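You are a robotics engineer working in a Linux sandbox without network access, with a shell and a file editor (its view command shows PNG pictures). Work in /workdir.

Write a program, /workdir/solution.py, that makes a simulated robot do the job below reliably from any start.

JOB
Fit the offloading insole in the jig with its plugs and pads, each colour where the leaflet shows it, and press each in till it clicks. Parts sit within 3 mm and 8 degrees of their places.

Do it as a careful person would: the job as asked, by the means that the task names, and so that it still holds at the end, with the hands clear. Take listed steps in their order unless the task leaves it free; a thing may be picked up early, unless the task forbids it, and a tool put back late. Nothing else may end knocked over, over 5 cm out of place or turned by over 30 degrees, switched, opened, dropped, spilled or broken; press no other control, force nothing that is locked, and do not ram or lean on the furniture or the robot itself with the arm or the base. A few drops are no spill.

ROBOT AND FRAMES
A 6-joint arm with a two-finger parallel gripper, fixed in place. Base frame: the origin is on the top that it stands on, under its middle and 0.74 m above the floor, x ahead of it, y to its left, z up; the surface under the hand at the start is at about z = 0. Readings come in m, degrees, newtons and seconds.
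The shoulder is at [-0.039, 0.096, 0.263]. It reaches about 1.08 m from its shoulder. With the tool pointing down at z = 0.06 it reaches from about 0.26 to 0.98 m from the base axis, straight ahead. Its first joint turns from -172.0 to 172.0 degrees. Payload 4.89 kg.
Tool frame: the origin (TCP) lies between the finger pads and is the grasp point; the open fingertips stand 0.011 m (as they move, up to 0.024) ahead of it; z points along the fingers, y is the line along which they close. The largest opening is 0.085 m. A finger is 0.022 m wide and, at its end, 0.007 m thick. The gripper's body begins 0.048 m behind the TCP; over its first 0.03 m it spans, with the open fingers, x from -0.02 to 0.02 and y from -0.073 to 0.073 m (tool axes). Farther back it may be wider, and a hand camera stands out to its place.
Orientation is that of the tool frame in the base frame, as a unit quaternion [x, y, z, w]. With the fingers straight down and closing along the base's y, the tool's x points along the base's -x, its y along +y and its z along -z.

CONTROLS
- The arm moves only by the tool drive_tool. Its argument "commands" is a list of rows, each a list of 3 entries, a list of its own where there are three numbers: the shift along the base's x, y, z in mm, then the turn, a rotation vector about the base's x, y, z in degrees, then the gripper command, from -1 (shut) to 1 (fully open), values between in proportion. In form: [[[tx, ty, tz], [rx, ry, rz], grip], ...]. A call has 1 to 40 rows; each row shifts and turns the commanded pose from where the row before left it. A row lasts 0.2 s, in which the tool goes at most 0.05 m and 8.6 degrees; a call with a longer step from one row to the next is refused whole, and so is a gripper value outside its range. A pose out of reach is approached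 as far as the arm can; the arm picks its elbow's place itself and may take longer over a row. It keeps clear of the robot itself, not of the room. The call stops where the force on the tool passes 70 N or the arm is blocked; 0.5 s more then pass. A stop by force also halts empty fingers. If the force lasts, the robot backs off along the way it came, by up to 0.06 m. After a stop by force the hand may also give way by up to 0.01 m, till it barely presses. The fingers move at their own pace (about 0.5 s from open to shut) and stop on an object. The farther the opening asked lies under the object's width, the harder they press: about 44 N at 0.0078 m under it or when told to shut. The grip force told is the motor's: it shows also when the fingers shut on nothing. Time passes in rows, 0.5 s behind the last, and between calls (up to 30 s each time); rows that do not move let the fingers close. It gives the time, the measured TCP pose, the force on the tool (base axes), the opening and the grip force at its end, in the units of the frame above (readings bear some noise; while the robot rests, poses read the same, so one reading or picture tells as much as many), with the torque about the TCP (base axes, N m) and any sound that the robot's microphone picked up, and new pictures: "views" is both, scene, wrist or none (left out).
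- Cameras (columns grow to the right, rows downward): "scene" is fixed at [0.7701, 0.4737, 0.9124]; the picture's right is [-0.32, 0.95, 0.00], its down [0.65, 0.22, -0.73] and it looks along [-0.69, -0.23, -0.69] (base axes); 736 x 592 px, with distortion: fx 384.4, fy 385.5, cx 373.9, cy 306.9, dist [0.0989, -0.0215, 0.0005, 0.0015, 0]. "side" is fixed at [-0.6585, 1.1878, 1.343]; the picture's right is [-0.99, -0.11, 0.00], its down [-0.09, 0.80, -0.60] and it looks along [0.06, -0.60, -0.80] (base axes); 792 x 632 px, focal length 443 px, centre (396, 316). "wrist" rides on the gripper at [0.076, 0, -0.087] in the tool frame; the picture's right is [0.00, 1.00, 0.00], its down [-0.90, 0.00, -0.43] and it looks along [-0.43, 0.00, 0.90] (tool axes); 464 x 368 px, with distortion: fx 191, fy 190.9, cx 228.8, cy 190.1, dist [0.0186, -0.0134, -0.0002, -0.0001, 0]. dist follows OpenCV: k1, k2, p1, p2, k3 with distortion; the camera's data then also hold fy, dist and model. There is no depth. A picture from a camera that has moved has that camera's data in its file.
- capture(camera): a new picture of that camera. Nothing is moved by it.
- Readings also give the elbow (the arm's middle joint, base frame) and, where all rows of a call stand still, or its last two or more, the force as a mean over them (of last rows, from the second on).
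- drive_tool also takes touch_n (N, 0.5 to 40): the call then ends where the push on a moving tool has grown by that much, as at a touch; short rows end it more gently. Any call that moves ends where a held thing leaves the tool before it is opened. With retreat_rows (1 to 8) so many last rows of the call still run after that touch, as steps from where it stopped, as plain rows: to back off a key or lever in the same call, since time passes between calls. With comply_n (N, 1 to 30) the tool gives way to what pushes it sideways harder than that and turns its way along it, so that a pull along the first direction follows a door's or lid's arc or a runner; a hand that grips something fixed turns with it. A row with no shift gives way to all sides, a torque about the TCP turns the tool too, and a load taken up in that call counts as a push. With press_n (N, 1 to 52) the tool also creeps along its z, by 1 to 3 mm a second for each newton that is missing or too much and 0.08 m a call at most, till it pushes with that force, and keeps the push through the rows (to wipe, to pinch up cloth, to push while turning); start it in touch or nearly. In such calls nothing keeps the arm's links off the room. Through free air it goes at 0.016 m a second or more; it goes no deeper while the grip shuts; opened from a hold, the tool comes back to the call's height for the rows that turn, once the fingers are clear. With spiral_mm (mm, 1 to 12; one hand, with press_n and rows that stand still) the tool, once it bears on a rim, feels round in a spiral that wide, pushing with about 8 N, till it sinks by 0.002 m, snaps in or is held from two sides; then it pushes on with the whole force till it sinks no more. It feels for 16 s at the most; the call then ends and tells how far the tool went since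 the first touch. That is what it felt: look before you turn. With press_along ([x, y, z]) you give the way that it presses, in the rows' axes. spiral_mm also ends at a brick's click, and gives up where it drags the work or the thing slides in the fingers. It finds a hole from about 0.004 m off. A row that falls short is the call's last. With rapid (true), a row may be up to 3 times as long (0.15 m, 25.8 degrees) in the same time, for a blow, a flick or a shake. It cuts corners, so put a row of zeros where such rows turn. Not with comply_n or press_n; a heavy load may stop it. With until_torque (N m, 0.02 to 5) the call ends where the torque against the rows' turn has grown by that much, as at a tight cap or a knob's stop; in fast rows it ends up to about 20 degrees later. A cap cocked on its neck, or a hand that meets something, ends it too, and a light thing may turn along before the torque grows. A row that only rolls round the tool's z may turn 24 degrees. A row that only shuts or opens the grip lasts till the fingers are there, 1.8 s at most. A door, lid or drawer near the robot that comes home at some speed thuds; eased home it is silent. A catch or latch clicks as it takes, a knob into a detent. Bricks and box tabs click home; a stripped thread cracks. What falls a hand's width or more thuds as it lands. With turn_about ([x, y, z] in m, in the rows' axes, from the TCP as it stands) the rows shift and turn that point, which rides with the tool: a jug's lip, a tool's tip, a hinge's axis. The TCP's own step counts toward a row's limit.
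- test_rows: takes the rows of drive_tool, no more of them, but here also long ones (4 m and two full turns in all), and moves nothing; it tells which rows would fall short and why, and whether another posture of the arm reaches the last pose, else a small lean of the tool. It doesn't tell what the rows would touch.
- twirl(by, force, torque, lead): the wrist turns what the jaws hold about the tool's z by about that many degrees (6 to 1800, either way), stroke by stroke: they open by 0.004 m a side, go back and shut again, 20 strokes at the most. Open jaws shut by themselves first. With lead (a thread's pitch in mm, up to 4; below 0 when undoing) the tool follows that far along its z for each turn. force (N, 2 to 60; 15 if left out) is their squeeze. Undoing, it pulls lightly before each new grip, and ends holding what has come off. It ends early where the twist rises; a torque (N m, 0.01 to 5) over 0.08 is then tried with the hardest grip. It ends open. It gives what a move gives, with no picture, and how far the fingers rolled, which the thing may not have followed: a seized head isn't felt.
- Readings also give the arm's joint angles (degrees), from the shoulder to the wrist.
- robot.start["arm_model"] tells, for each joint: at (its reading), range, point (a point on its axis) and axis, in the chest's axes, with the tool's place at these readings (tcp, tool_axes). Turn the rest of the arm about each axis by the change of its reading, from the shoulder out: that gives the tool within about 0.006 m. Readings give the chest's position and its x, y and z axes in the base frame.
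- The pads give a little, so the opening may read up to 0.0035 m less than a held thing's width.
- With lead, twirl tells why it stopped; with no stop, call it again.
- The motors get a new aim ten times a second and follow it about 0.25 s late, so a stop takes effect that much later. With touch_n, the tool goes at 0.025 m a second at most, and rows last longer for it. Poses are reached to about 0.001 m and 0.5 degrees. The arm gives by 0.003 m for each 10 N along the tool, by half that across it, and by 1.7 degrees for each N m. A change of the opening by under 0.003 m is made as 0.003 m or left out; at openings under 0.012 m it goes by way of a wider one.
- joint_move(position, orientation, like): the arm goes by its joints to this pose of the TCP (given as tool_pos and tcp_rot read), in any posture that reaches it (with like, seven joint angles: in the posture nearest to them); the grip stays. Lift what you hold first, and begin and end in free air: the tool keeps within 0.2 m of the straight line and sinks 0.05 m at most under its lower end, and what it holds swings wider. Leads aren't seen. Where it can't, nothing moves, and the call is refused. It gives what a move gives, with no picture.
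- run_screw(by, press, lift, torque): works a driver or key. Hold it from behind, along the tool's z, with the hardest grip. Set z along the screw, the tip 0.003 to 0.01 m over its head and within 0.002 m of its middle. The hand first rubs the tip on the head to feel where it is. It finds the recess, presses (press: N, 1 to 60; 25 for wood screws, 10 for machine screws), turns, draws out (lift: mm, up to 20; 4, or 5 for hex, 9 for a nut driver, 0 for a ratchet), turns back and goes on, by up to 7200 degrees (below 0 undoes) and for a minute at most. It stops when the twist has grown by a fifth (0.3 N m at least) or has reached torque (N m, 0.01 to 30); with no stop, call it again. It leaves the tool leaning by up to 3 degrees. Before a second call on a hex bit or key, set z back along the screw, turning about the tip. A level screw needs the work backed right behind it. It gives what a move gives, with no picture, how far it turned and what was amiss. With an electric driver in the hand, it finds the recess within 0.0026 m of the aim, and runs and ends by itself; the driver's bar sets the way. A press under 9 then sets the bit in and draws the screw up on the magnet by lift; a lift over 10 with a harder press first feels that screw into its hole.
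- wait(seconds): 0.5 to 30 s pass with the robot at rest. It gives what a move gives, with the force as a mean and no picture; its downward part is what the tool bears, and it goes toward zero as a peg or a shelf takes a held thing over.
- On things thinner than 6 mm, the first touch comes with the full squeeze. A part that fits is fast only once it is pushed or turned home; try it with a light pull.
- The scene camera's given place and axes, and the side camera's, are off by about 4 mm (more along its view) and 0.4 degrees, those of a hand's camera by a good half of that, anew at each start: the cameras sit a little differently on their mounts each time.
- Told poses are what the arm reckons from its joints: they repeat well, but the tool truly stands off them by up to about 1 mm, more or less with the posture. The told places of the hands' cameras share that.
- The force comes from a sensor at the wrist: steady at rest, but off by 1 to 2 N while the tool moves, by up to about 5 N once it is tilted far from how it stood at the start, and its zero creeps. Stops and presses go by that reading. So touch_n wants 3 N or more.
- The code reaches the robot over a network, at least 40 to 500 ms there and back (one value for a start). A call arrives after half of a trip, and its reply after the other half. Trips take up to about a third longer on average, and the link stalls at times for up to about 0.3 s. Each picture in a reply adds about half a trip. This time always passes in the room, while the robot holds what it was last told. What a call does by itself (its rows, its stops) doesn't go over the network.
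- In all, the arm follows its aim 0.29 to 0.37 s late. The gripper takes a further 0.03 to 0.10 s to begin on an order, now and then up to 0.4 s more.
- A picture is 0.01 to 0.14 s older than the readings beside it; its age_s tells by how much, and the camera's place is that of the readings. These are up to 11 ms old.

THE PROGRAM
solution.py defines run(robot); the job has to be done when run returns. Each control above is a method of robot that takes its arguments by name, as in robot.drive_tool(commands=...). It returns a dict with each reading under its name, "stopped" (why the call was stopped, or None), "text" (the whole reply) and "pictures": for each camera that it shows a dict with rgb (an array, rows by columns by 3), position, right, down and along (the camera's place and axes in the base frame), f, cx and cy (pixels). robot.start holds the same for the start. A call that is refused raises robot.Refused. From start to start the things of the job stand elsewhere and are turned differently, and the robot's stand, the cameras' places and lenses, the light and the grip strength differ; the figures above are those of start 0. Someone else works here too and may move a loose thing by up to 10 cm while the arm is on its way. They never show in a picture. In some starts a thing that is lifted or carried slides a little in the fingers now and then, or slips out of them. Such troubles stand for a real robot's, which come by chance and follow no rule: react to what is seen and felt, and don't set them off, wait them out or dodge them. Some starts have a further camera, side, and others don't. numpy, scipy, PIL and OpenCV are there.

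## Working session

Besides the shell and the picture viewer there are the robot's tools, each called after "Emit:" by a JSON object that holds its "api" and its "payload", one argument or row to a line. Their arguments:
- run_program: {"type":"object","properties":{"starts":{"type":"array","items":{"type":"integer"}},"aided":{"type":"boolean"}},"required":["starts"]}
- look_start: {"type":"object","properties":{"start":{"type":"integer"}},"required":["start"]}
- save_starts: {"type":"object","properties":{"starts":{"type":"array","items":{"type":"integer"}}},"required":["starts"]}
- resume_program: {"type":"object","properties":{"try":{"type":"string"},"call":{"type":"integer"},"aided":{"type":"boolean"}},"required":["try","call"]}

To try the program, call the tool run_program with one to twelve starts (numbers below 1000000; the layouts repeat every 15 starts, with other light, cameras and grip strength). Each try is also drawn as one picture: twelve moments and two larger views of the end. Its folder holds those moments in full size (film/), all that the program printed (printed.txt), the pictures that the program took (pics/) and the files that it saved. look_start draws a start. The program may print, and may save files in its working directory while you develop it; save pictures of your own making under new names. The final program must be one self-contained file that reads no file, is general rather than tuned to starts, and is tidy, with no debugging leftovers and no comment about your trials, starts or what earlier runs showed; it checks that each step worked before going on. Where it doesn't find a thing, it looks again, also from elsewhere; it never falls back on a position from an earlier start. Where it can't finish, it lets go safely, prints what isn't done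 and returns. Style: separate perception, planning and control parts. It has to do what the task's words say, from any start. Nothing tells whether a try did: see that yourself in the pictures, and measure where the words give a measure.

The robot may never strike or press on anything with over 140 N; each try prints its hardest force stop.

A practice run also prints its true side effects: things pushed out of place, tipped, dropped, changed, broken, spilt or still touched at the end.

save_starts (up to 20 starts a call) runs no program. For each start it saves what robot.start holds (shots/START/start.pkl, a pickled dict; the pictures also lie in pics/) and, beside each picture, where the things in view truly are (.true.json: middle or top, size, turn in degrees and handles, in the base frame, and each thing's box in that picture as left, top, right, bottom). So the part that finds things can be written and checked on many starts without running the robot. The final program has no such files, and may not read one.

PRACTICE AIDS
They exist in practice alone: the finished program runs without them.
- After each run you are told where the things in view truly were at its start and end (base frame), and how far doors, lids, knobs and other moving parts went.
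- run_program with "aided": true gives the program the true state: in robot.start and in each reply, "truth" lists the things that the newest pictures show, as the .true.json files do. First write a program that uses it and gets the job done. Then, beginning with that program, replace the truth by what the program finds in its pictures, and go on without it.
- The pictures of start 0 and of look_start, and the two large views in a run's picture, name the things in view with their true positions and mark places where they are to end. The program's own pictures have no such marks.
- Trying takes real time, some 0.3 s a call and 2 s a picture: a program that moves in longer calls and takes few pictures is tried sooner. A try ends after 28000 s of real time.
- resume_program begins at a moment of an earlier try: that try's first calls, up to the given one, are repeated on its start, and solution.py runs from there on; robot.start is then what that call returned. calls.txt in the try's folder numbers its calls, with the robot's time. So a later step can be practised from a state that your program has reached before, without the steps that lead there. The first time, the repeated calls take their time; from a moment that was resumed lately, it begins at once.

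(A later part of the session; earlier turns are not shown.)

```bash
cd /workdir && cat src/42_job.py
```

```text
# ======================================================================================
# Control: finding the kit and its parts
# ======================================================================================

class Scout:
    """Moves the hand camera about and keeps track of where everything is."""

    def __init__(self, arm):
        self.arm, self.room = arm, arm.room
        self.palette = None
        self.sightings = []
        self.false_leads = []
        self.spots = []
        self.filled = []

    def rough_insoles(self):
        """Likely poses of the insole: from the first pictures, then from a sweep of the hand camera."""
        for name, picture in sorted(self.arm.robot.start["pictures"].items()):
            view = View(picture)
            if name == "wrist":
                view.tool, view.opening = self.arm.tool, self.arm.opening
            yield search_insole(view)
        for bearing in (0, 45, 90, -45, -90):
            self.room.insole = self.room.leaflet = None
            self.arm.rise(0.36 - self.arm.tool.p[2])
            self.arm.go(Pose(hand_down(bearing), turn("z", bearing) @ [0.5, 0, 0.36]), REST_OPENING)
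            yield search_insole(self.arm.look())

    def find_insole(self):
        for score, insole in self.rough_insoles():
            if score > 0.4:
                self.room.insole, self.room.leaflet_play = insole, 0.03
                self.room.leaflet = insole @ Pose(p=[0.01, 0.21, -INSOLE_TOP])
                with contextlib.suppress(Setback):
                    if self.measure_insole():
                        return
        raise Unfinished("the insole was not found")

    def measure_insole(self):
        """Views the insole from all sides, which also calibrates the camera's mount and colours."""
        score, insole = search_insole(self.arm.view(self.room.insole.p, 0.24), self.room.insole.p[:2], 0.3, 3 * MM)
        if score < 0.4:
            return False
        self.room.insole = insole
        views, fits = [], []
        for swing in (90, 0, -90, 180, 45, -135):
            view = self.arm.view(insole.p, 0.16, 5, insole.yaw + swing)
            fit, share = fit_insole(view, insole, [6, 6, 6, 1, 1, 3], SOCKETS, view.hand_mask(), (10, 6, 4, 2, 1.5))
            if share > 0.7:
                views.append(view)
                fits.append(fit)
            if len(views) == 4:
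                break
        if len(views) < 3:
            return False
        self.arm.camera_offset, self.room.insole = calibrate(views, fits, fits[0].pose)
        for view in views:
            view.camera = view.told @ self.arm.camera_offset
        self.palette = Palette(insole_colour(views, self.room.insole))
        self.spots += [spot for view in views for spot in free_spots(view, self.palette, self.room.insole)]
        return True

    def read_leaflet(self):
        """The sockets with their colours, in the order of the leaflet's steps."""
        for (distance, slant), aside in itertools.product(((0.17, 35), (0.14, 50), (0.24, 40)), (0, -0.04, 0.04)):
            guess = self.room.leaflet
            try:
                view = self.arm.view(guess(on_plan([0, 0]) + [aside, 0, 0]), distance, slant, guess.yaw + 90)
            except Setback:
                continue
            leaflet = locate_leaflet(view, self.palette, guess)
            if leaflet is not None:
                self.room.leaflet, self.room.leaflet_play = leaflet, 3 * MM
                colours = read_colours(view, self.palette, leaflet)
                if colours is not None:
                    return sorted(colours.items(), key=lambda step: STEP_ORDER.index(step[1]))
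        raise Unfinished("the leaflet could not be read")

    def note(self, view):
        """Replaces what was known of the area in view by what this picture shows."""
        insole = self.room.insole
        seated = [socket.mouth(insole)(socket.shape.points - POCKET_DEPTH * UP) for socket in self.filled]
        hidden = view.hand_mask() | view.fill([leaflet_solid(self.room.leaflet)] + seated, 1)
        fresh = sight_parts(view, self.palette, hidden)
        for sighting in fresh:
            x, y, _ = insole.inv()(sighting.position)
            by_the_stops = -0.02 < cv2.pointPolygonTest(np.float32(INSOLE_EDGE), (x, y), True) < 0.004
            sighting.doubt += 2 * (by_the_stops and sighting.colour in ("yellow", "orange"))
            sighting.doubt += 10 * (max(0, abs(x) - 0.55) + max(0, abs(y - 0.03) - 0.2))
        fresh = [sighting for sighting in fresh if sighting.doubt < 3]

        def outdated(old):
            around = old.position + 0.025 * np.array([[1, 1, 0], [1, -1, 0], [-1, 1, 0], [-1, -1, 0]])
            return (well_seen(view, around) & (view.look_up(around, hidden)[0] == 0)).all() or any(
                new.colour == old.colour and np.linalg.norm(new.position - old.position) < 0.02 for new in fresh)
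        self.keep([old for old in self.sightings if not outdated(old)] + fresh)
        return fresh

    def keep(self, sightings):
        self.sightings = sightings
        self.room.parts = np.array([[*s.position[:2], SHAPE_OF[s.colour].radius + 4 * MM, 0.032]
                                    for s in sightings if s.doubt < 1.5]).reshape(-1, 4)

    def expect(self, colour, position):
        self.keep(self.sightings + [Sighting(colour, position)])

    def survey(self, places, distance, swing=0):
        for x, y in places:
            try:
                view = self.arm.view(self.room.insole([x, y, 0]), distance, 5, self.room.insole.yaw + swing)
            except Setback:
                continue
            self.note(view)
            self.spots += free_spots(view, self.palette, self.room.insole)
            self.room.heaps = np.vstack([self.room.heaps, find_heaps(view, self.palette, self.room.insole)])

    def survey_boards(self):
        self.survey([(0.24, 0.04), (0.42, 0.04), (-0.24, 0.04), (-0.42, 0.04)], 0.29)

    def leads(self, colour, near):
        """The sightings of a colour that are still worth a closer look, the likeliest first."""
        def doubt(sighting):
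            return sighting.doubt + sum(name == colour and np.linalg.norm(place - sighting.position) < 0.015
                                        for name, place in self.false_leads)
        leads = [sighting for sighting in self.sightings if sighting.colour == colour and doubt(sighting) < 3]
        return sorted(leads, key=lambda s: max(doubt(s), 0.5) + min(np.linalg.norm(s.position - near), 0.5) * 3)

    def search(self, colour, near):
        """The best lead for a colour; looks further and further afield until there is one."""
        x, y, _ = self.room.insole.inv()(near)
        sweeps = [([(x, min(y, 0.12))], 0.29, 180)]
        places = [(along, 0.03) for along in (-0.45, -0.23, 0, 0.23, 0.45)]
        places += [place[:2] for place in self.room.insole.inv()(UNDER_THE_STAND) if place[1] > -0.15]
        sweeps += [([place], 0.29, 180) for place in sorted(places, key=lambda p: np.hypot(p[0] - x, p[1] - y))]
        sweeps += [([(along, across)], 0.22, swing) for across, swing in ((0.17, 90), (-0.15, -90))
                   for along in (-0.55, -0.33, -0.11, 0.11, 0.33, 0.55)]
        for sweep in sweeps:
            leads = self.leads(colour, near)
            if leads and leads[0].doubt < 1.5:
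                break
            self.survey(*sweep)
        leads = self.leads(colour, near)
        if not leads:
            raise Unfinished(f"no {colour} part was found")
        return leads[0]

    def lies_on(self, lead, socket):
        """Whether a lead at a pocket proves, at a look, to be a part that lies over its middle."""
        middle = socket.middle(self.room.insole)
        if np.linalg.norm((lead.position - middle)[:2]) > 0.015:
            return False
        view = self.arm.view(middle, 0.18)
        blobs = find_blobs(view, self.palette, lead.colour, view.hand_mask())
        return any(np.linalg.norm((view.on_plane([blob.pixel], INSOLE_TOP + 3 * MM)[0] - middle)[:2]) < 6 * MM
                   for blob in blobs)

    def measure(self, lead):
        """Returns the part that lies at a lead; a lead that can't be confirmed is doubted from then on."""
        try:
            return self.inspect(lead)
        except Setback:
            self.false_leads.append((lead.colour, lead.position))
            raise

    def inspect(self, lead):
        """Looks at a lead from several sides and fits the part's shape to what is seen."""
        colour, shape = lead.colour, SHAPE_OF[lead.colour]
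        view = self.arm.view(lead.position, 0.18)
        self.keep([sighting for sighting in self.sightings if sighting is not lead])
        fresh = [sighting for sighting in self.note(view) if sighting.colour == colour]
        target = min(fresh, key=lambda s: np.linalg.norm(s.position - lead.position) + 0.02 * s.doubt, default=None)
        if target is None or np.linalg.norm(target.position - lead.position) > 0.05:
            raise Setback(f"the {colour} part isn't where it was")
        lead.position = target.position

        outlines = [Outline(target.blob, view.hand_mask())]
        close_up = 0.045 + 2.2 * shape.radius
        whole = max(0.12, 0.1 + shape.radius)
        for distance, slant in ((whole, 33), (whole, 33), (close_up, 33) if shape.flat_top else (whole, 40)):
            self.add_outline(outlines, distance, slant)
        pose, misfit = fit_part(shape, outlines)
        if misfit > 1.8 or not -4 * MM < pose(shape.points)[:, 2].min() < INSOLE_TOP + 8 * MM:
            raise Setback(f"what was seen doesn't match the {colour} part")

        known = True
        if shape.flat_top:
            evidence = right_way_up(shape, pose, outlines[-1])
            while abs(evidence) < 1 and len(outlines) < 8:
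                self.add_outline(outlines, close_up, 33)
                evidence += right_way_up(shape, pose, outlines[-1])
            pose, known = (pose if evidence > -0.1 else shape.overturned(pose)), evidence != 0
        self.keep([sighting for sighting in self.sightings if sighting is not target])
        terrain = Terrain(target, self.sightings, self.palette, self.room.insole, pose.p)
        return Part(colour, shape, pose, terrain, known)

    def add_outline(self, outlines, distance, slant):
        blobs = [outline.blob for outline in outlines]
        middle = triangulate(blobs)
        view = self.arm.view(middle, distance, slant, taken=[middle - blob.view.camera.p for blob in blobs[-2:]])
        pixel, scale = view.project(middle), view.focal[0] / np.linalg.norm(middle - view.camera.p)
        shape = SHAPE_OF[blobs[0].colour]
        near = [blob for blob in find_blobs(view, self.palette, blobs[0].colour, view.hand_mask(),
                                            0.15 * shape.area * scale ** 2)
                if np.linalg.norm(blob.pixel - pixel) < (0.017 + shape.radius) * scale]
        if not near:
            raise Setback(f"the {blobs[0].colour} part is out of sight")
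        outlines.append(Outline(min(near, key=lambda blob: np.linalg.norm(blob.pixel - pixel)), view.hand_mask()))

    def spots_for(self, places, socket):
        """For each wrist posture, the free spots from which the socket can be reached, the handiest first.

        The places are those where the part has lain, the present one last; spots there are avoided.
        """
        goal = socket.mouth(self.room.insole).p
        at_goal = set(self.room.postures_at(goal))
        spots = [(spot, at_goal & set(self.room.postures_at(spot)))
                 for spot in np.unique(np.round(self.spots, 4), axis=0).reshape(-1, 3)
                 if all(np.linalg.norm(spot[:2] - post[:2]) > post[2] + 0.06 for post in self.room.parts)]
        spots = [(spot, postures) for spot, postures in spots if postures]
        spots.sort(key=lambda entry: (np.sum(np.linalg.norm(entry[0] - places, axis=1) < 0.04),
                                      np.linalg.norm(entry[0] - goal) + np.linalg.norm(entry[0] - places[-1])))
        return {flipped: [spot for spot, _ in sorted(spots, key=lambda entry: flipped not in entry[1])]
                for flipped in (False, True)}

    def relocate_insole(self):
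        """Finds the insole afresh near its last place."""
        view = self.arm.view(self.room.insole.p, 0.26)
        score, guess = search_insole(view, self.room.insole.p[:2], 0.3, 3 * MM)
        fit, share = fit_insole(view, guess, [6, 6, 1.5, 1, 0.5, 3], self.empty, view.hand_mask(), (8, 5, 3, 1.5))
        if score > 0.3 and share > 0.6:
            self.room.insole = fit.pose

    def lacking(self, steps):
        """The sockets that don't show their colour in either of two views of the insole."""
        insole, lacking = self.room.insole, dict(steps)
        for swing in (90, -90):
            view = self.arm.view(insole.p, 0.22, 5, insole.yaw + swing)
            for socket, colour in list(lacking.items()):
                top = socket.mouth(insole)(at_height(0.6 * socket.shape.outline, 2 * MM))
                if np.mean(view.look_up(top, self.palette.label(view))[0] == self.palette.index(colour)) >= 0.5:
                    del lacking[socket]
            if not lacking:
                break
        return set(lacking)

    def start_afresh(self, filled):
        """Forgets all doubts, so that the parts which are still wanted are sought anew."""
        self.filled, self.false_leads = list(filled), []
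        self.survey([(0, 0.03)], 0.29)
        self.survey_boards()

    @property
    def empty(self):
        return [socket for socket in SOCKETS if socket not in self.filled]
```

```bash
cd /workdir && cat src/44_fitter.py
```

```text
# ======================================================================================
# Control: the job
# ======================================================================================

class Fitter:
    """Takes the parts to their sockets and presses them home."""

    ATTEMPTS = 14
    SQUEEZE = 7 * MM
    ENTRY = 2.9 * MM
    MOST_FORCE = 57
    STIFFNESS = 10 / (3 * MM)

    def __init__(self, arm, scout):
        self.arm, self.scout, self.room = arm, scout, arm.room
        self.in_hand = None

    def fit(self, socket, colour):
        """Fits one part till it clicks; one that lies awkwardly is first set upright."""
        near, places, failed, nudged = socket.mouth(self.room.insole).p, [], [], False
        for _ in range(self.ATTEMPTS):
            try:
                lead = self.scout.search(colour, near)
                near = lead.position
                if not nudged and self.scout.lies_on(lead, socket):
                    nudged = True
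                    self.hover_over(socket)
                    return self.press(socket, colour)
                self.arm.set_posture(self.posture(near, socket))
                part = self.scout.measure(lead)
                now = self.arm.tool, self.arm.flipped
                plan = plan_fitting(part, socket, self.room, *now, failed) if part.upright else None
                if plan is not None:
                    self.take(part, plan, failed)
                    self.insert(socket, plan)
                    near = socket.middle(self.room.insole)
                    if self.posture(near, socket) != self.arm.flipped:
                        self.scout.expect(colour, near)
                        self.hover_over(socket)
                    return self.press(socket, colour)
                places.append(part.position)
                near, nudged = self.rearrange(part, self.scout.spots_for(places, socket), failed), False
            except Setback as setback:
                print(f"{socket.name}: {setback}; trying again")
                near = self.recover(socket, near)
                if isinstance(setback, InsoleMoved):
                    self.scout.relocate_insole()
        raise Unfinished(f"the {colour} part could not be fitted")

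    def posture(self, position, socket):
        """Whether to flip the wrist so as to reach a part and, if it can be, to press at its socket too."""
        at_part = self.room.postures_at(position)
        at_socket = self.room.pressing_postures(socket.middle(self.room.insole))
        if not at_part:
            return bool(np.linalg.norm(position[:2]) < 0.5)
        return min(at_part, key=lambda flipped: (flipped not in at_socket, flipped != self.arm.flipped))

    def rearrange(self, part, spots, failed):
        """Carries an awkward part to a free spot, or slides it into the open; tells where it then lies."""
        now = self.arm.tool, self.arm.flipped
        plan = plan_moving(part, self.room, spots, *now, failed)
        if plan is not None:
            self.take(part, plan, failed)
            return self.put_down(plan.drop)
        plan = plan_pushing(part, self.room, *now, failed)
        if plan is None:
            raise Setback(f"there is no room to grip the {part.colour} part")
        failed.append(plan)
        return self.push(part, plan)

    def push(self, part, plan):
        """Slides a part with the shut fingertips, stopping at any resistance; tells where it then lies."""
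        arm = self.arm
        self.scout.expect(part.colour, part.position)
        arm.set_posture(plan.stance.flipped)
        arm.go(backed_off(plan.pick), plan.stance.opening)
        if arm.feel(plan.pick, force=5) < 2.5 * MM:
            arm.feel(plan.drop, 0, 6)
        place = arm.tool(plan.hold(part.shape.centre))
        arm.line(backed_off(arm.commanded), 0.01)
        self.scout.keep(self.scout.sightings[:-1] + [Sighting(part.colour, place)])
        return place

    def take(self, part, plan, failed):
        """Grips a part and lifts it; a plan that fails in this is added to the failed ones."""
        arm = self.arm
        failed.append(plan)
        self.scout.expect(part.colour, part.position)
        arm.set_posture(plan.stance.flipped)
        arm.go(backed_off(plan.pick), plan.stance.opening)
        if arm.feel(plan.pick, force=5) < 2.5 * MM:
            arm.grip(plan.width - self.SQUEEZE)
        if not arm.holds(plan.width):
            arm.grip(plan.stance.opening)
            arm.line(backed_off(plan.pick))
            raise Setback(f"the {part.colour} part wasn't gripped")
        self.scout.keep(self.scout.sightings[:-1])
        self.in_hand = (part, plan)
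        plan.hold = plan.hold.shifted(arm.tool.inv()(plan.pick.p) * [1, 0, 1])
        arm.line(backed_off(plan.pick), 0.01)
        self.check_hold()
        failed.pop()

    def check_hold(self):
        part, plan = self.in_hand
        if not self.arm.holds(plan.width):
            raise Setback(f"the {part.colour} part slipped")

    def put_down(self, drop):
        """Lowers the held part till it touches, lets go, and tells where it lies."""
        arm, (part, plan) = self.arm, self.in_hand
        arm.go(drop.shifted(APPROACH * UP))
        arm.feel(drop.shifted(-0.8 * MM * UP), 12 * MM)
        place = arm.tool(plan.hold(part.shape.centre))
        self.let_go(plan.width + 10 * MM)
        arm.line(backed_off(arm.commanded, 0.02).shifted(0.02 * UP), 0.01)
        self.scout.expect(part.colour, place)
        return place

    def let_go(self, opening):
        self.arm.grip(min(opening, MAX_OPENING))
        self.in_hand = None

    def recover(self, socket, near):
        """Frees the hand after a setback and tells where to look for the part next."""
        if self.in_hand is None:
            return near
        arm, (part, plan) = self.arm, self.in_hand
        _, tilt, height = best_release(part.shape, plan.hold, plan.width)
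        spots = self.scout.spots_for([arm.tool.p], socket)[arm.flipped]
        drop = plan_release(self.room, spots, plan.hold, part.shape, tilt, height - 2 * MM, arm.tool, plan.stance)
        for place in (drop or plan.pick, plan.pick):
            if arm.reading["finger_force"] > 4:
                with contextlib.suppress(Setback):
                    return self.put_down(place)
        if arm.reading["finger_force"] > 4:
            arm.feel(Pose(arm.tool.R, [*arm.tool.p[:2], fingertip_reach(plan.width)]), 0.03)
            self.let_go(plan.width + 10 * MM)
            arm.rise(0.04)
        self.in_hand, place = None, np.r_[arm.tool([0, 0, 0.024])[:2], LYING_HEIGHT]
        self.scout.expect(part.colour, place)
        return place

    def measure_hold(self, view, leeway, clutter=0):
        """The held part's pose in the hand from a picture; None if it isn't within a leeway of the known one."""
        part, plan = self.in_hand
        hold = fit_held(view, part.shape, plan.hold, clutter)
        return hold if hold is not None and abs(hold.p[0] - plan.hold.p[0]) < leeway else None

    def aim(self, socket, plan):
        """From a picture of both, the tool pose that puts the held part in its socket's mouth.

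        Rims behind the part can confuse its outline, so a doubtful look is repeated from elsewhere.
        """
        arm, shape = self.arm, socket.shape
        for back in (3 * MM, 10 * MM, -4 * MM):
            arm.line(plan.drop.shifted(HOVER * UP - back * plan.drop.R[:, 0]), 0.008)
            self.check_hold()
            view = arm.look()
            hidden = view.hand_mask() | view.fill([(view.tool @ plan.hold)(shape.points)], 5)
            fit, share = fit_insole(view, self.room.insole, [1.5, 1.5, 0.4, 0.1, 0.1, 0.3], self.scout.empty, hidden)
            if share < 0.6:
                raise InsoleMoved("the insole isn't where it was")
            hold = self.measure_hold(view, 1.2 * MM, rim_mask(view, fit.pose))
            if hold is not None:
                plan.hold = plan.hold.nudged(hold.step_from(plan.hold) / 2)
                held, mouth = view.tool @ plan.hold, socket.mouth(fit.pose)
                spin = turn("z", wrap(mouth.yaw - held.yaw, 360 / shape.symmetry))
                return Pose(spin @ view.tool.R, mouth.p + spin @ (view.tool.p - held.p))
        raise Setback("the part has shifted in the fingers")

    def insert(self, socket, plan):
        """Brings the held part into the mouth of its pocket and lets go."""
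        arm = self.arm
        hold = self.measure_hold(arm.look(), 1.8 * MM)
        if hold is None:
            raise Setback("the part doesn't sit in the fingers as planned")
        plan.hold = hold
        arm.go(plan.drop.shifted(APPROACH * UP))
        if not self.enter(self.aim(socket, plan)):
            arm.rise(HOVER, 4 * MM)
            raise Setback("the part doesn't enter its pocket")
        self.check_hold()
        self.let_go(plan.width + 6 * MM)
        arm.rise(socket.shape.height + 8 * MM, 0.008)

    def enter(self, mouth):
        """Lowers the part past the rim, circling while it bears on it; tells whether it is in.

        A load that circling doesn't shift, at some depth, is that of the fingertips on a neighbour.
        """
        arm, rest = self.arm, self.arm.upward_force
        arm.line_up(mouth.shifted(3 * MM * UP))
        arm.drive([lift((mouth.p[2] - self.ENTRY - arm.commanded.p[2]) / 4)] * 4)
        if arm.upward_force - rest < 2.5 and mouth.p[2] - arm.tool.p[2] > 1.8 * MM:
            return True
        for radius, depth in ((1.3, 1.9 * MM), (1.9, 1.5 * MM), (2.6, 1.5 * MM)):
            self.check_hold()
            ease = lift(max(0.0, arm.upward_force - rest - 5) / self.STIFFNESS)
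            arm.drive([ease, *circling(radius), -ease, lift(0)])
            if mouth.p[2] - arm.tool.p[2] > depth:
                return True
        return False

    def hover_over(self, socket):
        """Brings the empty hand over a socket, in a posture for pressing."""
        arm, point = self.arm, socket.middle(self.room.insole)
        arm.set_posture(self.posture(point, socket))
        heading = self.room.coordinates(arm.tool, arm.flipped)[3]
        tools = [Pose(hand_down(heading + swing), point + 0.025 * UP) for swing in SWINGS]
        tool = next((tool for tool in tools if workable(self.room, tool, Stance(arm.flipped))), tools[0])
        arm.go(tool.shifted(APPROACH * UP), REST_OPENING)

    def press(self, socket, colour):
        """Presses the part with the shut fingertips, harder by degrees, till it clicks."""
        arm, clicks, middle = self.arm, self.arm.clicks, socket.middle(self.room.insole)
        seated = Pose(arm.commanded.R, middle + (socket.shape.height - POCKET_DEPTH + fingertip_reach(0)) * UP)
        arm.asked = 0.0
        arm.drive(arm.steps_to(seated.shifted(0.015 * UP), 0.008) + [lift(0)] * 2)
        rest = arm.upward_force
        if not self.bed_in(seated):
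            arm.rise(0.03)
            self.scout.expect(colour, middle)
            raise Setback("the part lies askew on its pocket")
        for _ in range(9):
            missing = self.MOST_FORCE - (arm.upward_force - rest)
            if arm.clicks > clicks or missing < 4:
                break
            arm.drive([lift(-min(10, missing) / self.STIFFNESS / 2)] * 2)
        arm.line(seated.shifted(0.035 * UP), 0.012)
        self.scout.keep([s for s in self.scout.sightings if np.linalg.norm((s.position - middle)[:2]) > 0.015])
        if arm.clicks == clicks and self.scout.lacking([(socket, colour)]):
            self.scout.expect(colour, middle)
            raise Setback("the part isn't in its pocket")
        self.scout.filled.append(socket)
        if arm.clicks == clicks:
            raise Unfinished(f"the {colour} part was pressed, but no click was heard")

    def bed_in(self, seated):
        """Feels for the part and nudges it while it stands too high; tells whether it has sunk in."""
        arm = self.arm
        for x, y in ((3, 0), (-3, 0), (0, 3), (0, -3), (0, 0)):
            if arm.feel(seated.shifted(-2 * MM * UP), 0.01, 5) < 6 * MM:
                return True
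            slide = np.r_[seated.R @ [x, y, 0], 0, 0, 0]
            arm.drive([lift(-2 * MM)] * 2 + [slide, lift(0), lift(8 * MM), -slide])
        return False


def fit_all(steps, fitter, scout):
    """Works through the steps, looks the insole over, and returns the sockets that are done."""
    done = set()
    for _ in range(2):
        for socket, colour in steps:
            if socket in done:
                continue
            try:
                fitter.fit(socket, colour)
                done.add(socket)
                print(f"{socket.name}: the {colour} part clicked in")
            except (Unfinished, Setback) as reason:
                print(f"{socket.name}: {reason}")
        with contextlib.suppress(Setback):
            done -= scout.lacking(steps)
        if len(done) == len(steps):
            break
        scout.start_afresh(done)
    return done


def run(robot):
    arm, done = Arm(robot), set()
    scout = Scout(arm)
    try:
        scout.find_insole()
        steps = scout.read_leaflet()
        scout.survey_boards()
        done = fit_all(steps, Fitter(arm, scout), scout)
    except (Unfinished, Setback) as reason:
        print(f"Stopped: {reason}")
    undone = [socket.name for socket in SOCKETS if socket not in done]
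    print("Not done: " + ", ".join(undone) if undone else "All parts are fitted.")
```

```bash
cd /workdir && cat src/32_grasp.py
```

```text
# ======================================================================================
# Planning: grasps
# ======================================================================================

APPROACH = 0.03
HOVER = 0.016
FITTING_BITE = 0.5 * MM
SWINGS = sorted(range(-150, 181, 30), key=abs)


@dataclass
class Grip:
    """Two opposite places on a part, with points that each jaw should cover.

    A firm grip has a jaw flat on a side; skew is how far the two places are from facing each other.
    """
    across: np.ndarray
    entry: np.ndarray
    middle: np.ndarray
    width: float
    contacts: np.ndarray
    firm: bool = True
    skew: float = 0.0

    def tool(self, roll=0, offset=0.0, bite=0.0):
        """The tool in the part's frame, rolled about the jaws' line, its tips a bite past the middle."""
        z = turn(self.across, roll) @ self.entry
        x = np.cross(self.across, z)
        return Pose(np.c_[x, self.across, z], self.middle - offset * x + (bite - fingertip_reach(self.width)) * z)

    def covered(self, tool):
        """The share of its points that the worse placed jaw has on its pad."""
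        x, _, z = tool.inv()(self.contacts).transpose(2, 0, 1)
        return np.mean((np.abs(x) < FINGER_WIDTH / 2 - MM) & (z < fingertip_reach(self.width)), axis=1).min()


@functools.lru_cache(maxsize=None)
def wall_grips(shape):
    sides = np.roll(shape.outline, -1, axis=0) - shape.outline
    normals = np.round(np.degrees(np.arctan2(-sides[:, 0], sides[:, 1])), 2)
    wall = np.outer(np.linspace(shape.LEAD_IN, shape.WALL_TOP, 10), UP)
    grips = []
    for bearing in np.unique(np.r_[normals, normals + 180, np.arange(0, 360, 15)] % 360):
        along, across, _ = turn("z", bearing - 90).T
        t, s = shape.outline @ along[:2], shape.outline @ across[:2]
        faces = [t[s > s.max() - 0.05 * MM], t[s < s.min() + 0.05 * MM]]
        low, high = max(face.min() for face in faces), min(face.max() for face in faces)
        firm = low < high + 0.5 * MM and max(map(len, faces)) > 1
        skew = np.degrees(np.arctan2(max(0.0, low - high), np.ptp(s)))
        if skew < 12:
            slack = max(0.0, 5 * MM - abs(high - low) / 2) if firm else 0.0
            at = (low + high) / 2 + np.clip(shape.centroid @ along - (low + high) / 2, -slack, slack)
            contacts = np.array([np.clip(at, face.min(), face.max()) * along + end * across + wall
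                                 for face, end in zip(faces, (s.max(), s.min()))])
            grips.append(Grip(across, -UP, contacts.mean(axis=(0, 1)), np.ptp(s), contacts, firm, skew))
    return grips


def face_grips(shape):
    """Grips by the top and the underside, for a part that lies on its side."""
    a = np.radians(np.arange(0, 360, 36))
    patch = (5.5 * MM if shape.flat_top else 2 * MM) * np.c_[np.cos(a), np.sin(a)]
    contacts = np.array([at_height(patch, 0), at_height(patch, shape.height)])
    return [Grip(side * UP, shape.long_axis, shape.height / 2 * UP, shape.height, contacts) for side in (-1, 1)]


def least_width(shape):
    return min(grip.width for grip in wall_grips(shape))


@functools.lru_cache(maxsize=None)
def finger_skin(width, gap):
    """Points (tool frame) round the space that the fingers' ends sweep as they close a gap on a part."""
    half, points = FINGER_WIDTH / 2, []
    for back in np.arange(0, 16, 3) * MM:
        outer = gap + np.interp(back, [0, 0.012], [FINGER_THICKNESS, 0.014])
        points += [(x, side * (width / 2 + y), fingertip_reach(width) - back)
                   for x in np.linspace(-half, half, 5) for y in np.linspace(0, outer, 4) for side in (-1, 1)
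                   if back == 0 or y == outer or abs(x) == half]
    return np.array(points)


def free_gap(terrain, tool, width, bites=(0.0,)):
    """For each further advance of the tool, the widest room beside the part that the fingers have."""
    gaps = np.zeros(len(bites))
    for gap in (2.5 * MM, 5 * MM):
        points = tool(finger_skin(width, gap)) + np.multiply.outer(bites, tool.R[:, 2])[:, None]
        gaps[(points[..., 2] - terrain.under(points)).min(axis=1) > 1 * MM] = gap
    return gaps


def backed_off(tool, distance=APPROACH):
    return tool.shifted(-distance * tool.R[:, 2])


@dataclass
class Plan:
    """Where to take a part and where to bring it; hold is the part's pose in the tool's frame."""
    pick: Pose
    drop: Pose
    hold: Pose
    width: float
    stance: Stance


def workable(room, tool, stance):
    return all(room.clearance(pose, stance, working=True) > 3 * MM for pose in (tool, backed_off(tool)))


def routable(room, plan, tool_now, flipped_now):
    """Whether clear routes lead to a plan's pick and, if the part is gripped there, on to its drop."""
    start = [tool_now] if plan.stance.flipped == flipped_now else room.flip_places(tool_now)[:1]
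    stops = [*start, backed_off(plan.pick)] + ([plan.drop.shifted(APPROACH * UP)] if plan.width else [])
    return all(next(room.routes(a, b, plan.stance), None) is not None for a, b in zip(stops, stops[1:]))


def misgivings(pick, width, failed):
    """The cost of a pick for being like those of plans that failed, in its grip or in its very pose."""
    alike = [plan.pick for plan in failed if abs(plan.width - width) < 1.5 * MM]
    return sum(3 + 6 * (np.linalg.norm(pick.step_from(other) / [1, 1, 1, 2, 2, 2]) < 12) for other in alike)


def plan_fitting(part, socket, room, tool_now, flipped_now, failed):
    """A straight grip from above on an upright part that also reaches its socket, or None."""
    mouth, narrowest = socket.mouth(room.insole), least_width(part.shape)
    options = []
    for grip, flipped in itertools.product(wall_grips(part.shape), (False, True)):
        grasp = grip.tool(bite=FITTING_BITE)
        pick = part.pose @ grasp
        gap, doubt = free_gap(part.terrain, pick, grip.width)[0], misgivings(pick, grip.width, failed)
        stance = Stance(flipped, grip.width + 2 * gap)
        if grip.firm and grip.width < 1.12 * narrowest and gap and doubt < 18 and workable(room, pick, stance):
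            for equivalent in part.shape.equivalents():
                drop = mouth @ equivalent @ grasp
                now, at_pick, at_drop = (room.coordinates(tool, flipped)[3] for tool in (tool_now, pick, drop))
                behind_camera = np.linalg.norm((drop([0.08, 0, 0]) - room.insole.p)[:2])
                cost = (abs(at_pick - now) / 200 + abs(at_drop - at_pick) / 100 + behind_camera / 0.08
                        + (grip.width - narrowest - gap) / MM + doubt + 8 * (flipped != flipped_now))
                options.append((cost, Plan(pick, drop, (equivalent @ grasp).inv() @ equivalent, grip.width, stance)))
    options.sort(key=lambda option: option[0])
    return next((plan for _, plan in options
                 if workable(room, plan.drop, plan.stance) and routable(room, plan, tool_now, flipped_now)), None)


def best_release(shape, hold, width):
    """The tool's tilt that leaves a held part most nearly upright: cost, tilt and the tool's height."""
    tilts = np.arange(-60, 26, 5)
    ups = -np.c_[np.sin(np.radians(tilts)), np.zeros(len(tilts)), np.cos(np.radians(tilts))]
    lean = np.degrees(np.arccos(np.clip(ups @ hold.R[:, 2], -1, 1)))
    heights = hold(shape.points) @ ups.T
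    lowest = np.minimum(heights.min(axis=0), (finger_corners(width) @ ups.T).min(axis=0) - MM)
    fall = heights.min(axis=0) - lowest
    on_long_side = np.ptp(heights, axis=0) < 1.3 * least_width(shape)
    outcome = np.minimum.reduce([np.where(lean < 32, lean / 10, 99),
                                 np.where(on_long_side, 12 + np.abs(lean - 85) / 5, 99), 24 + (180 - lean) / 8])
    costs = outcome + fall / (1.5 * MM) + 99 * (fall > 5 * MM) + np.abs(tilts) / 40
    k = np.argmin(costs)
    return costs[k], tilts[k], -lowest[k]


def awkward_grasps(part):
    """Grasps on a part however it lies, each with its cost and the best way to put the part down.

    The hand may come in aslant to the grip, away from an obstacle; the jaws then turn the part straight.
    """
    bites = np.arange(4, -4.1, -1) * MM
    grips = wall_grips(part.shape) + face_grips(part.shape)
    for grip, roll, slant in itertools.product(grips, range(-180, 180, 10), (0, -12, 12, -22, 22)):
        R = turn(grip.tool(roll).R[:, 0], slant)
        lying = part.pose @ Pose(R, grip.middle - R @ grip.middle)
        axes = (lying @ grip.tool(roll)).R
        dip, cant, lean = (angle_between(axis, UP) - rest for axis, rest in zip(axes.T, (90, 90, 180)))
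        if abs(lean) > 72 or abs(cant) > 38 or dip > 35:
            continue
        for offset in np.array([-8.5, -6, -3, 0, 3, 6, 8.5]) * MM:
            gaps = np.minimum(free_gap(part.terrain, lying @ grip.tool(roll, offset), grip.width, bites),
                              (MAX_OPENING - grip.width) / 2)
            for k in np.flatnonzero(gaps > abs(slant) / 12 * 2 * MM)[:3:2]:
                grasp = grip.tool(roll, offset, bites[k])
                covered = grip.covered(part.pose.inv() @ lying @ grasp)
                if covered >= 0.2:
                    cost, tilt, height = best_release(part.shape, grasp.inv(), grip.width)
                    cost += (8 * max(0, 0.7 - covered) + 0.6 * max(0, 2 - bites[k] / MM) + (5 - gaps[k] / MM) / 2
                             + abs(lean) / 40 + abs(cant) / 15 + abs(slant) / 8 + (offset / 0.007) ** 2
                             + (not grip.firm) + grip.skew / 5)
                    if cost < 90:
                        yield cost, lying @ grasp, grasp.inv(), grip.width, gaps[k], tilt, height


def plan_release(room, spots, hold, shape, tilt, height, tool_now, stance):
    """The tool pose that puts a held part down on the first of the spots that it can reach."""
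    heading = room.coordinates(tool_now, stance.flipped)[3]
    for spot, swing in itertools.product(spots, SWINGS):
        R = hand_down(heading + swing) @ turn("y", -tilt)
        drop = Pose(R, spot - R @ hold(shape.centre) * [1, 1, 0] + height * UP)
        if room.clearance(drop, stance, working=True) > 6 * MM and workable(room, drop, stance):
            return drop
    return None


def plan_moving(part, room, spots, tool_now, flipped_now, failed):
    """A plan that brings a part to a free spot, as nearly upright as one grip can; or None."""
    options = [(cost + misgivings(pick, width, failed) + 2.5 * (flipped != flipped_now),
                Stance(flipped, width + 2 * gap), pick, hold, width, tilt, height)
               for cost, pick, hold, width, gap, tilt, height in awkward_grasps(part) for flipped in (False, True)]
    for _, stance, pick, hold, width, tilt, height in sorted(options, key=lambda option: option[0]):
        if workable(room, pick, stance):
            drop = plan_release(room, spots[stance.flipped], hold, part.shape, tilt, height, pick, stance)
            plan = Plan(pick, drop, hold, width, stance)
            if drop is not None and routable(room, plan, tool_now, flipped_now):
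                return plan
    return None


def hemmed_in(part, shift, room):
    """How little room the hand would have round a part after a shift."""
    corners = part.pose(part.shape.points) + shift
    middle, floor = part.position + shift, corners[:, 2].min() + 3 * MM
    rings = corners + np.multiply.outer(np.arange(0, 16, 2) * MM, unit((corners - middle) * [1, 1, 0]))
    headroom = min(box_distance(middle[:2], *STAND_PLATE[:, :2]), room.wall_distance(middle[None])[0])
    return 1.5 * (part.terrain.under(rings).max(axis=1) > floor).sum() + max(0.0, 0.06 - headroom) / 0.005


def strokes(part, room):
    """Straight slides that a part is free to make and that give it more room, with their costs."""
    corners, present = part.pose(part.shape.points), hemmed_in(part, np.zeros(3), room)
    for bearing, length in itertools.product(range(0, 360, 10), (0.02, 0.035, 0.05)):
        stroke = length * turn("z", bearing)[:, 0]
        heights = part.terrain.under(corners + np.linspace(0, stroke, 13)[:, None])
        rubbing = np.mean(heights > corners[:, 2].min() + 3 * MM, axis=1)
        cost = hemmed_in(part, stroke, room)
        if cost < present and rubbing[-1] <= rubbing[0] and rubbing.max() < rubbing[0] + 0.2:
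            yield cost, stroke


def pushers(part, stroke):
    """Poses of the shut fingers behind a part from which they can make a stroke, with their costs."""
    corners, way, side = part.pose(part.shape.points), unit(stroke), np.cross(UP, unit(stroke))
    bearing = np.degrees(np.arctan2(way[1], way[0]))
    for swing, tilt, height in itertools.product(SWINGS, (0, 20, -20, 40, -40, -50, -60), (3 * MM, 6 * MM)):
        R = hand_down(bearing + swing) @ turn("y", -tilt)
        tool = Pose(R, (corners[:, 2].min() + height - (finger_skin(0, 0) @ R[2]).min()) * UP)
        skin = tool(finger_skin(0, 0))
        blade = skin[skin[:, 2] < corners[:, 2].max() + MM]
        front = blade[blade @ way > (blade @ way).max() - 3 * MM].mean(axis=0)
        for aside in (0, -3 * MM, 3 * MM):
            shift = (((corners @ way).min() - (blade @ way).max() - 2 * MM) * way
                     + ((part.position - front) @ side + aside) * side)
            swept = skin + shift + np.linspace(0, stroke, 13)[:, None]
            if (swept[..., 2] - part.terrain.under(swept)).min() > MM:
                yield (height + abs(aside)) / (3 * MM) + abs(tilt) / 40 + abs(wrap(swing, 90)) / 15, tool.shifted(shift)


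def plan_pushing(part, room, tool_now, flipped_now, failed):
    """A stroke of the shut fingertips, from pick to drop, that slides a part into the open; or None."""
    options = [(cost + effort + misgivings(pick, 0, failed) + 2.5 * (flipped != flipped_now),
                Plan(pick, pick.shifted(stroke), pick.inv() @ part.pose, 0, Stance(flipped, 0)))
               for cost, stroke in strokes(part, room) for effort, pick in pushers(part, stroke)
               for flipped in (False, True)]
    for _, plan in sorted(options, key=lambda option: option[0]):
        tools = (Pose(plan.pick.R, point) for point in np.linspace(plan.pick.p, plan.drop.p, 5))
        if all(workable(room, tool, plan.stance) for tool in tools) and routable(room, plan, tool_now, flipped_now):
            return plan
    return None
```

```bash
cd /workdir && cat src/40_arm.py && cat dev/synth.py && cat dev/t36.py dev/t37.py
```

```text
# ======================================================================================
# Control: the arm
# ======================================================================================

class Setback(Exception):
    """A move didn't work out; the step can be tried afresh."""


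class InsoleMoved(Setback):
    """The insole has to be found again."""


class Unfinished(Exception):
    """A step can't be done."""


def lift(height):
    """A step straight up."""
    return np.r_[0, 0, height / MM, 0, 0, 0]


def circling(radius):
    """Steps out to a level circle (mm), round it with a slight twisting, and back to its middle."""
    a = np.radians(np.arange(0, 406, 45))
    points = radius * np.c_[np.cos(a), np.sin(a), np.zeros((len(a), 3)), 0.6 * np.sin(2 * a)]
    return list(np.diff(np.pad(points, ((1, 1), (0, 0))), axis=0))


class Arm:
    """The robot's moves and senses in terms of poses.

    Rows are steps of the commanded pose, which the tool trails a little, so both are kept.
    """

    TRAIL = np.array([0.55, 0.55, 0.55, 0.3, 0.3, 0.3])

    def __init__(self, robot):
        self.robot = robot
        self.room = Room(Kinematics(robot.start))
        self.asked = MAX_OPENING
        self.clicks = 0
        self.camera_offset = Pose()
        self.mounts = []
        self.read(robot.start)
        self.hand_view(robot.start["pictures"]["wrist"])
        self.commanded = self.tool

    def read(self, reading):
        self.reading = reading
        self.tool = Pose(Rotation.from_quat(reading["tcp_rot"]).as_matrix(), reading["tool_pos"])
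        self.opening = reading["gripper_width"]
        self.flipped = reading["joint angles"][5] < 0
        self.halted = reading["stopped"] or next(
            (line for line in reading["text"].splitlines() if line.startswith("out of reach")), None)
        self.clicks += any(line.startswith("heard") and ("snap" in line or "click" in line)
                           for line in reading["text"].splitlines())

    @property
    def mount(self):
        """The hand camera's told pose in the tool's frame, averaged over the readings' noise."""
        return self.mounts[0].nudged(np.mean([mount.step_from(self.mounts[0]) for mount in self.mounts], axis=0))

    def hand_view(self, picture):
        view = View(picture)
        self.mounts.append(self.tool.inv() @ view.told)
        self.tool = view.tool = view.told @ self.mount.inv()
        view.camera, view.opening = view.told @ self.camera_offset, self.opening
        return view

    def look(self):
        return self.hand_view(self.robot.capture(camera="wrist")["pictures"]["wrist"])

    def rows(self, steps):
        grip = float(np.clip(2 * self.asked / MAX_OPENING - 1, -1, 1))
        return [[list(map(float, step[:3])), list(map(float, step[3:])), grip] for step in steps]

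    def drive(self, steps, **options):
        """Runs steps (mm and degrees) as rows; tells whether they ran to their end."""
        for first in range(0, len(steps), 40):
            try:
                self.read(self.robot.drive_tool(commands=self.rows(steps[first:first + 40]), **options))
            except self.robot.Refused as refusal:
                self.halted = str(refusal)
            if self.halted:
                self.commanded = self.tool
                return False
        self.commanded = functools.reduce(Pose.nudged, steps, self.commanded)
        if np.linalg.norm(self.reading["force"]) < 3.5:
            self.commanded = self.tool.nudged(np.clip(self.commanded.step_from(self.tool), -self.TRAIL, self.TRAIL))
        return True

    def steps_to(self, goal, length, start=None):
        step = goal.step_from(start or self.commanded)
        count = int(max(np.linalg.norm(step[:3]) * MM / length, np.linalg.norm(step[3:]) / 7.5)) + 1
        return [step / count] * count

    def line(self, goal, length=0.02):
        return self.drive(self.steps_to(goal, length))

    def line_up(self, goal):
        """Goes to a goal close by and corrects what the tool is then off sideways."""
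        self.line(goal, 6 * MM)
        for _ in range(2):
            error = goal.step_from(self.tool) * [1, 1, 0, 0, 0, 0]
            if np.abs(error).max() > 0.55:
                self.drive([0.8 * error * (np.abs(error) > 0.55)])

    def rise(self, height, length=0.02):
        return self.line(self.commanded.shifted(height * UP), length)

    @property
    def upward_force(self):
        return self.reading["force"][2]

    def feel(self, goal, slow=6 * MM, force=4):
        """Goes straight to a goal, the last stretch slowly; tells how far short a touch stopped it."""
        way = unit(goal.p - self.commanded.p)
        near = goal.shifted(-way * min(slow, np.linalg.norm(goal.p - self.commanded.p) / 2))
        if self.drive(self.steps_to(near, 4 * MM) + self.steps_to(goal, 1 * MM, near), touch_n=force):
            return 0.0
        return max(0.0, (goal.p - self.tool.p) @ way)

    def grip(self, opening):
        self.asked = opening
        self.drive([lift(0)])

    def holds(self, width):
        return -4 * MM < self.opening - width < 3 * MM and self.reading["finger_force"] > 4

    def steps_along(self, path):
        return [b.step_from(a) for a, b in zip([self.commanded] + path, path)]

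    def accepts(self, path):
        """Whether the robot itself, which is stricter about its own body, can follow a path."""
        steps = self.steps_along(path[::-(len(path) // 40 + 1)][::-1]) or [lift(0)]
        try:
            return "every row is in reach" in self.robot.test_rows(commands=self.rows(steps))["text"]
        except self.robot.Refused:
            return False

    def go(self, goal, opening=None):
        """Goes by a clear route, with the jaws as they are or set to an opening on the way."""
        self.asked = self.asked if opening is None else opening
        routes = self.room.routes(self.commanded, goal, Stance(self.flipped, max(self.asked, self.opening)))
        path = next(filter(self.accepts, routes), None)
        if path is None:
            raise Setback("there is no clear route")
        if not self.drive(self.steps_along(path) or [lift(0)]):
            raise Setback(f"the arm didn't get there ({self.halted})")

    def set_posture(self, flipped):
        """Turns the wrist over, with an empty hand and in free air, if it isn't that way yet."""
        if flipped == self.flipped:
            return
        for place in self.room.flip_places(self.tool)[:9:2]:
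            angles = self.room.kinematics.solve(place, flipped)[0]
            self.go(place, REST_OPENING)
            try:
                self.read(self.robot.joint_move(position=place.p.tolist(), like=np.insert(angles, 2, 0).tolist(),
                                                orientation=Rotation.from_matrix(place.R).as_quat().tolist()))
            except self.robot.Refused:
                continue
            self.commanded = self.tool
            if flipped == self.flipped:
                return
        raise Setback("the wrist didn't turn over")

    def view(self, point, distance, slant=0, heading=None, taken=()):
        """Brings the hand camera to the best free viewpoint of a point and takes a picture."""
        mount, failures = self.mount @ self.camera_offset, 0
        now = self.room.coordinates(self.tool, self.flipped)[3]
        options = viewpoints(point, distance, slant, mount, now if heading is None else heading,
                             heading is not None, taken)
        options = [(cost + 12 * (flipped != self.flipped), flipped, tool)
                   for cost, tool in options for flipped in (False, True)]
        for _, flipped, tool in sorted(options, key=lambda option: option[0]):
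            if (self.room.clearance(tool, Stance(flipped)) > Room.MARGIN
                    and self.room.in_line_of_sight(tool(mount.p), point)):
                try:
                    self.set_posture(flipped)
                    self.go(tool, REST_OPENING)
                    return self.look()
                except Setback:
                    failures += 1
                    if failures > 5:
                        break
        raise Setback("there is no free viewpoint")
"""synthetic layouts: is there a plan for a part moved by 6-10 cm?"""
import sys,time,importlib; sys.path.insert(0,'/workdir/dev')
from mock import *
LAY={ # insole, leaflet middle, boards
0:((.221,.23,-90),(.537,.215,-90),[(.26,-.092,-90),(.263,.574,-93)]),
1:((.221,.23,-90),(.528,.228,-86),[(.26,-.092,-90),(.256,.565,-93)]),
2:((.221,.43,-90),(.525,.464,-89),[(.26,.108,-90),(.259,.763,-87)]),
3:((.329,-.48,90),(.012,-.444,89),[(.309,-.154,96),(.294,-.795,90)]),
4:((.48,-.221,180),(.452,-.542,179),[(.158,-.26,180),(.812,-.27,-175)]),
5:((.107,.572,-135),(.333,.364,-140),[(-.131,.307,-136),(.362,.772,-135)]),
6:((.48,-.221,180),(.481,-.52,177),[(.158,-.26,180),(.802,-.26,180)]),
7:((.43,-.221,180),(.41,-.521,-177),[(.115,-.258,180),(.752,-.26,180)]),
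8:((.425,.112,-135),(.633,-.123,-136),[(.224,-.138,-135),(.687,.322,-144)]),
9:((.48,-.221,180),(.507,-.533,178),[(.158,-.26,180),(.802,-.26,180)])}
ORDER='pink green purple teal orange red yellow blue blue yellow red'.split()
PARTS={
0:[(.375,.432),(.398,.647),(.304,-.144),(.383,-.205),(.245,.624),(.263,-.038),(.289,.59),(.326,-.199),(.189,.498),(.185,-.052),(.192,.633)],
1:[(.328,.611),(.399,.572),(.307,-.144),(.36,.048),(.221,.613),(.384,-.013),(.319,.689),(.348,-.236),(.183,.489),(.185,-.052),(.127,.637)],
2:[(.307,.865),(.303,.783),(.328,.101),(.401,-.017),(.234,.879),(.388,.077),(.352,.89),(.305,-.036),(.193,.679),(.185,.148),(.081,.711)],
3:[(.244,-.813),(.145,-.908),(.26,-.223),(.255,-.055),(.325,-.847),(.145,-.292),(.206,-.685),(.174,-.139),(.364,-.715),(.388,-.186),(.404,-.857)],
4:[(.871,-.283),(.835,-.409),(.184,-.39),(.284,-.346),(.934,-.169),(.063,-.263),(.946,-.372),(.143,-.265),(.726,-.208),(.198,-.185),(.873,-.232)],
6:[(.679,-.347),(.767,-.432),(.138,-.385),(.116,-.325),(.921,-.207),(.878,-.095),(.932,-.261),(.722,-.19),(.722,-.19),(.198,-.185),(.878,-.095)],
7:[(.869,-.403),(.789,-.404),(.16,-.369),(.071,-.35),(.822,-.217),(-.015,-.313),(.621,-.368),(.145,-.265),(.672,-.19),(.155,-.183),(.879,-.227)],
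9:[(.942,-.308),(.653,-.376),(.197,-.319),(.047,-.386),(.916,-.152),(.148,-.375),(.881,-.349),(.012,-.276),(.722,-.19),(.198,-.185),(.901,-.232)]}
BOARD=np.array([[-.134,-.135],[.134,-.135],[.134,.135],[-.134,.135]])
START=pickle.load(open('/workdir/shots/0/start.pkl','rb'))
class World:
    def __init__(s,L):
        i,l,b=LAY[L]; s.room=Room(Kinematics(START)); s.room.insole=s.insole=level([*i[:2],INSOLE_TOP],i[2])
        s.room.leaflet=level([*l[:2],0],l[2])@Pose(p=[0,-.0984,0]); s.room.leaflet_play=3*MM
        s.boards=[level([*x[:2],0],x[2])(at_height(BOARD,0)) for x in b]
        class A: room=s.room
        s.scout=Scout(A)
        places=[(x,.14,0) for x in(-.1,-.05,0,.05,.1)]+[(sd*x,y,BOARD_TOP) for sd in(-1,1) for x in(.25,.31,.37) for y in(-.04,.01,.06,.11)]
        s.scout.spots=[p for p in (s.insole([x,y,z-INSOLE_TOP]) for x,y,z in places) if s.room.wall_distance((p*[1,1,0]+.08*UP)[None])[0]>.05]
        s.tool=Pose(hand_down(i[2]+90),s.insole.p+.15*UP)
        s.flipped=s.room.clearance(s.tool,Stance(False))<.005
        if s.flipped and s.room.clearance(s.tool,Stance(True))<.005: s.tool=s.room.flip_places(s.tool)[0]; s.flipped=False
    def board_depth(s,p): return max(cv2.pointPolygonTest(np.float32(b[:,:2]),(float(p[0]),float(p[1])),True) for b in s.boards)
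    def part(s,colour,xy,yaw):
        sh=SHAPE_OF[colour]; on=s.board_depth(xy)>0; pose=level([*xy,BOARD_TOP*on],yaw); pts=pose(sh.points)
        if not on and max(map(s.board_depth,pts))>0: return None
        if np.linalg.norm(pts[:,:2],axis=1).min()<.108: return None
        q=s.insole.inv()(pts)
        if ((np.abs(q[:,0])<.163)&(q[:,1]>-.07)&(q[:,1]<.078)).any(): return None
        q=s.room.leaflet.inv()(pts)
        if ((np.abs(q[:,0])<.21)&(q[:,1]>0)&(q[:,1]<.2)).any(): return None
        t=Terrain.__new__(Terrain); t.low=pose.p[:2]-t.REACH; h=np.zeros((180,180),np.float32)
        for b in s.boards: paint(h,b,t.low,t.CELL,BOARD_TOP)
        paint(h,s.insole(at_height(JIG,0)),t.low,t.CELL,JIG_TOP); paint(h,s.insole(at_height(INSOLE_EDGE*[1.06,1.15],0)),t.low,t.CELL,INSOLE_TOP)
        t.heights=cv2.dilate(h,cv2.getStructuringElement(cv2.MORPH_ELLIPSE,(5,5)))
        return Part(colour,sh,pose,t,True)
    def socket(s,part): return [k for k in SOCKETS if k.shape is part.shape][-1]
    def plan(s,part):
        k=s.socket(part)
        p=plan_fitting(part,k,s.room,s.tool,s.flipped,[])
        if p: return 'fit',p
        p=plan_moving(part,s.room,s.scout.spots_for([part.position],k),s.tool,s.flipped,[])
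        if p: return 'move',p
        p=plan_pushing(part,s.room,s.tool,s.flipped,[])
        return ('push',p) if p else ('NONE',None)
def samples(L,n):
    w=World(L); rng=np.random.default_rng(L)
    for c,xy in zip(ORDER,PARTS[L]):
        k=0
        for _ in range(200):
            a=rng.uniform(0,2*np.pi); p=np.array(xy)+rng.uniform(.06,.1)*np.array([np.cos(a),np.sin(a)]); yaw=rng.uniform(0,360)
            part=w.part(c,p,yaw)
            if part is None or (w.board_depth(p)>0)!=(w.board_depth(xy)>0): continue
            yield w,part; k+=1
            if k==n: break
if __name__=='__main__':
    for L in eval(sys.argv[1]):
        for w,part in samples(L,int(sys.argv[2])):
            t=time.time(); kind,p=w.plan(part)
            print(L,kind,part.colour,'%.4f %.4f %.1f'%(*part.pose.p[:2],part.pose.yaw),'edge %.0f plate %.0f'%(w.board_depth(part.pose.p)/MM,box_distance(part.pose.p[:2],[-.125,-.217],[.152,.127])/MM),'t %.1f'%(time.time()-t),flush=True)
from synth import *
LAY.update({10:((.221,.23,-90),(.533,.198,-91),[(.26,-.092,-90),(.26,.552,-90)]),
12:((.221,.23,-90),(.528,.194,-90),[(.26,-.092,-90),(.256,.547,-88)]),
13:((.39,.077,-135),(.622,-.129,-138),[(.192,-.175,-134),(.645,.277,-135)]),
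14:((.46,.148,-135),(.683,-.07,-138),[(.26,-.107,-135),(.716,.348,-135)])})
rng=np.random.default_rng(0)
for L in eval(sys.argv[1]):
    w=World(L); out=[]; changed=[]
    for k in SOCKETS:
        m=k.middle(w.insole); a=w.room.postures_at(m); b=w.room.postures_for(k)
        out.append('/'.join('nf'[f]+'%.0f'%w.room.kinematics.solve(Pose(FINGERS_DOWN,m+.024*UP),f)[0][2]+('' if f in b else 'x') for f in a))
        if a!=b: changed.append(k)
    print(L,' '.join(out),flush=True)
    for k in changed:
        colour=[c for c in SHAPE_OF if SHAPE_OF[c] is k.shape][0]; res=[]
        for trial in range(int(sys.argv[2])):
            part=None
            while part is None:
                b=w.boards[trial%2]; xy=b.mean(axis=0)[:2]+rng.uniform(-.1,.1,2); part=w.part(colour,xy,rng.uniform(0,360))
            places=[]; s=''; tool,fl=w.tool,w.flipped
            for _ in range(4):
                p=plan_fitting(part,k,w.room,tool,fl,[])
                if p: s+='F'; break
                places.append(part.position)
                p=plan_moving(part,w.room,w.scout.spots_for(places,k),tool,fl,[])
                if not p: s+='NONE'; break
                s+='m'; q=p.drop@p.hold; tool,fl=p.drop.shifted(.08*UP),p.stance.flipped; part=w.part(colour,q.p[:2],q.yaw)
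                if part is None: s+='?'; break
            res.append(s)
        print('    ',k.name,' '.join(res),flush=True)
from synth import *
LAY.update({10:((.221,.23,-90),(.533,.198,-91),[(.26,-.092,-90),(.26,.552,-90)]),
12:((.221,.23,-90),(.528,.194,-90),[(.26,-.092,-90),(.256,.547,-88)]),
13:((.39,.077,-135),(.622,-.129,-138),[(.192,-.175,-134),(.645,.277,-135)]),
14:((.46,.148,-135),(.683,-.07,-138),[(.26,-.107,-135),(.716,.348,-135)])})
for L in sorted(LAY):
    w=World(L); r=w.room
    for k in SOCKETS:
        m=k.middle(w.insole); a=r.postures_at(m); b=r.pressing_postures(m)
        if a==b: continue
        place=r.flip_places(Pose(hand_down(0),m+.05*UP))[0]
        heading=r.coordinates(place,True)[3]
        tools=[Pose(hand_down(heading+s),m+.025*UP) for s in SWINGS]
        ok=[t for t in tools if workable(r,t,Stance(True))]
        t=ok[0]
        print(L,k.name,a,b,'flip at',np.round(place.p,2),'wall %.2f'%r.wall_distance(place.p[None]+.05*UP)[0],len(ok),'clear %.0f'%(r.clearance(t,Stance(True,0),True)/MM),'route',len(next(r.routes(place,t.shifted(APPROACH*UP),Stance(True)))))
```

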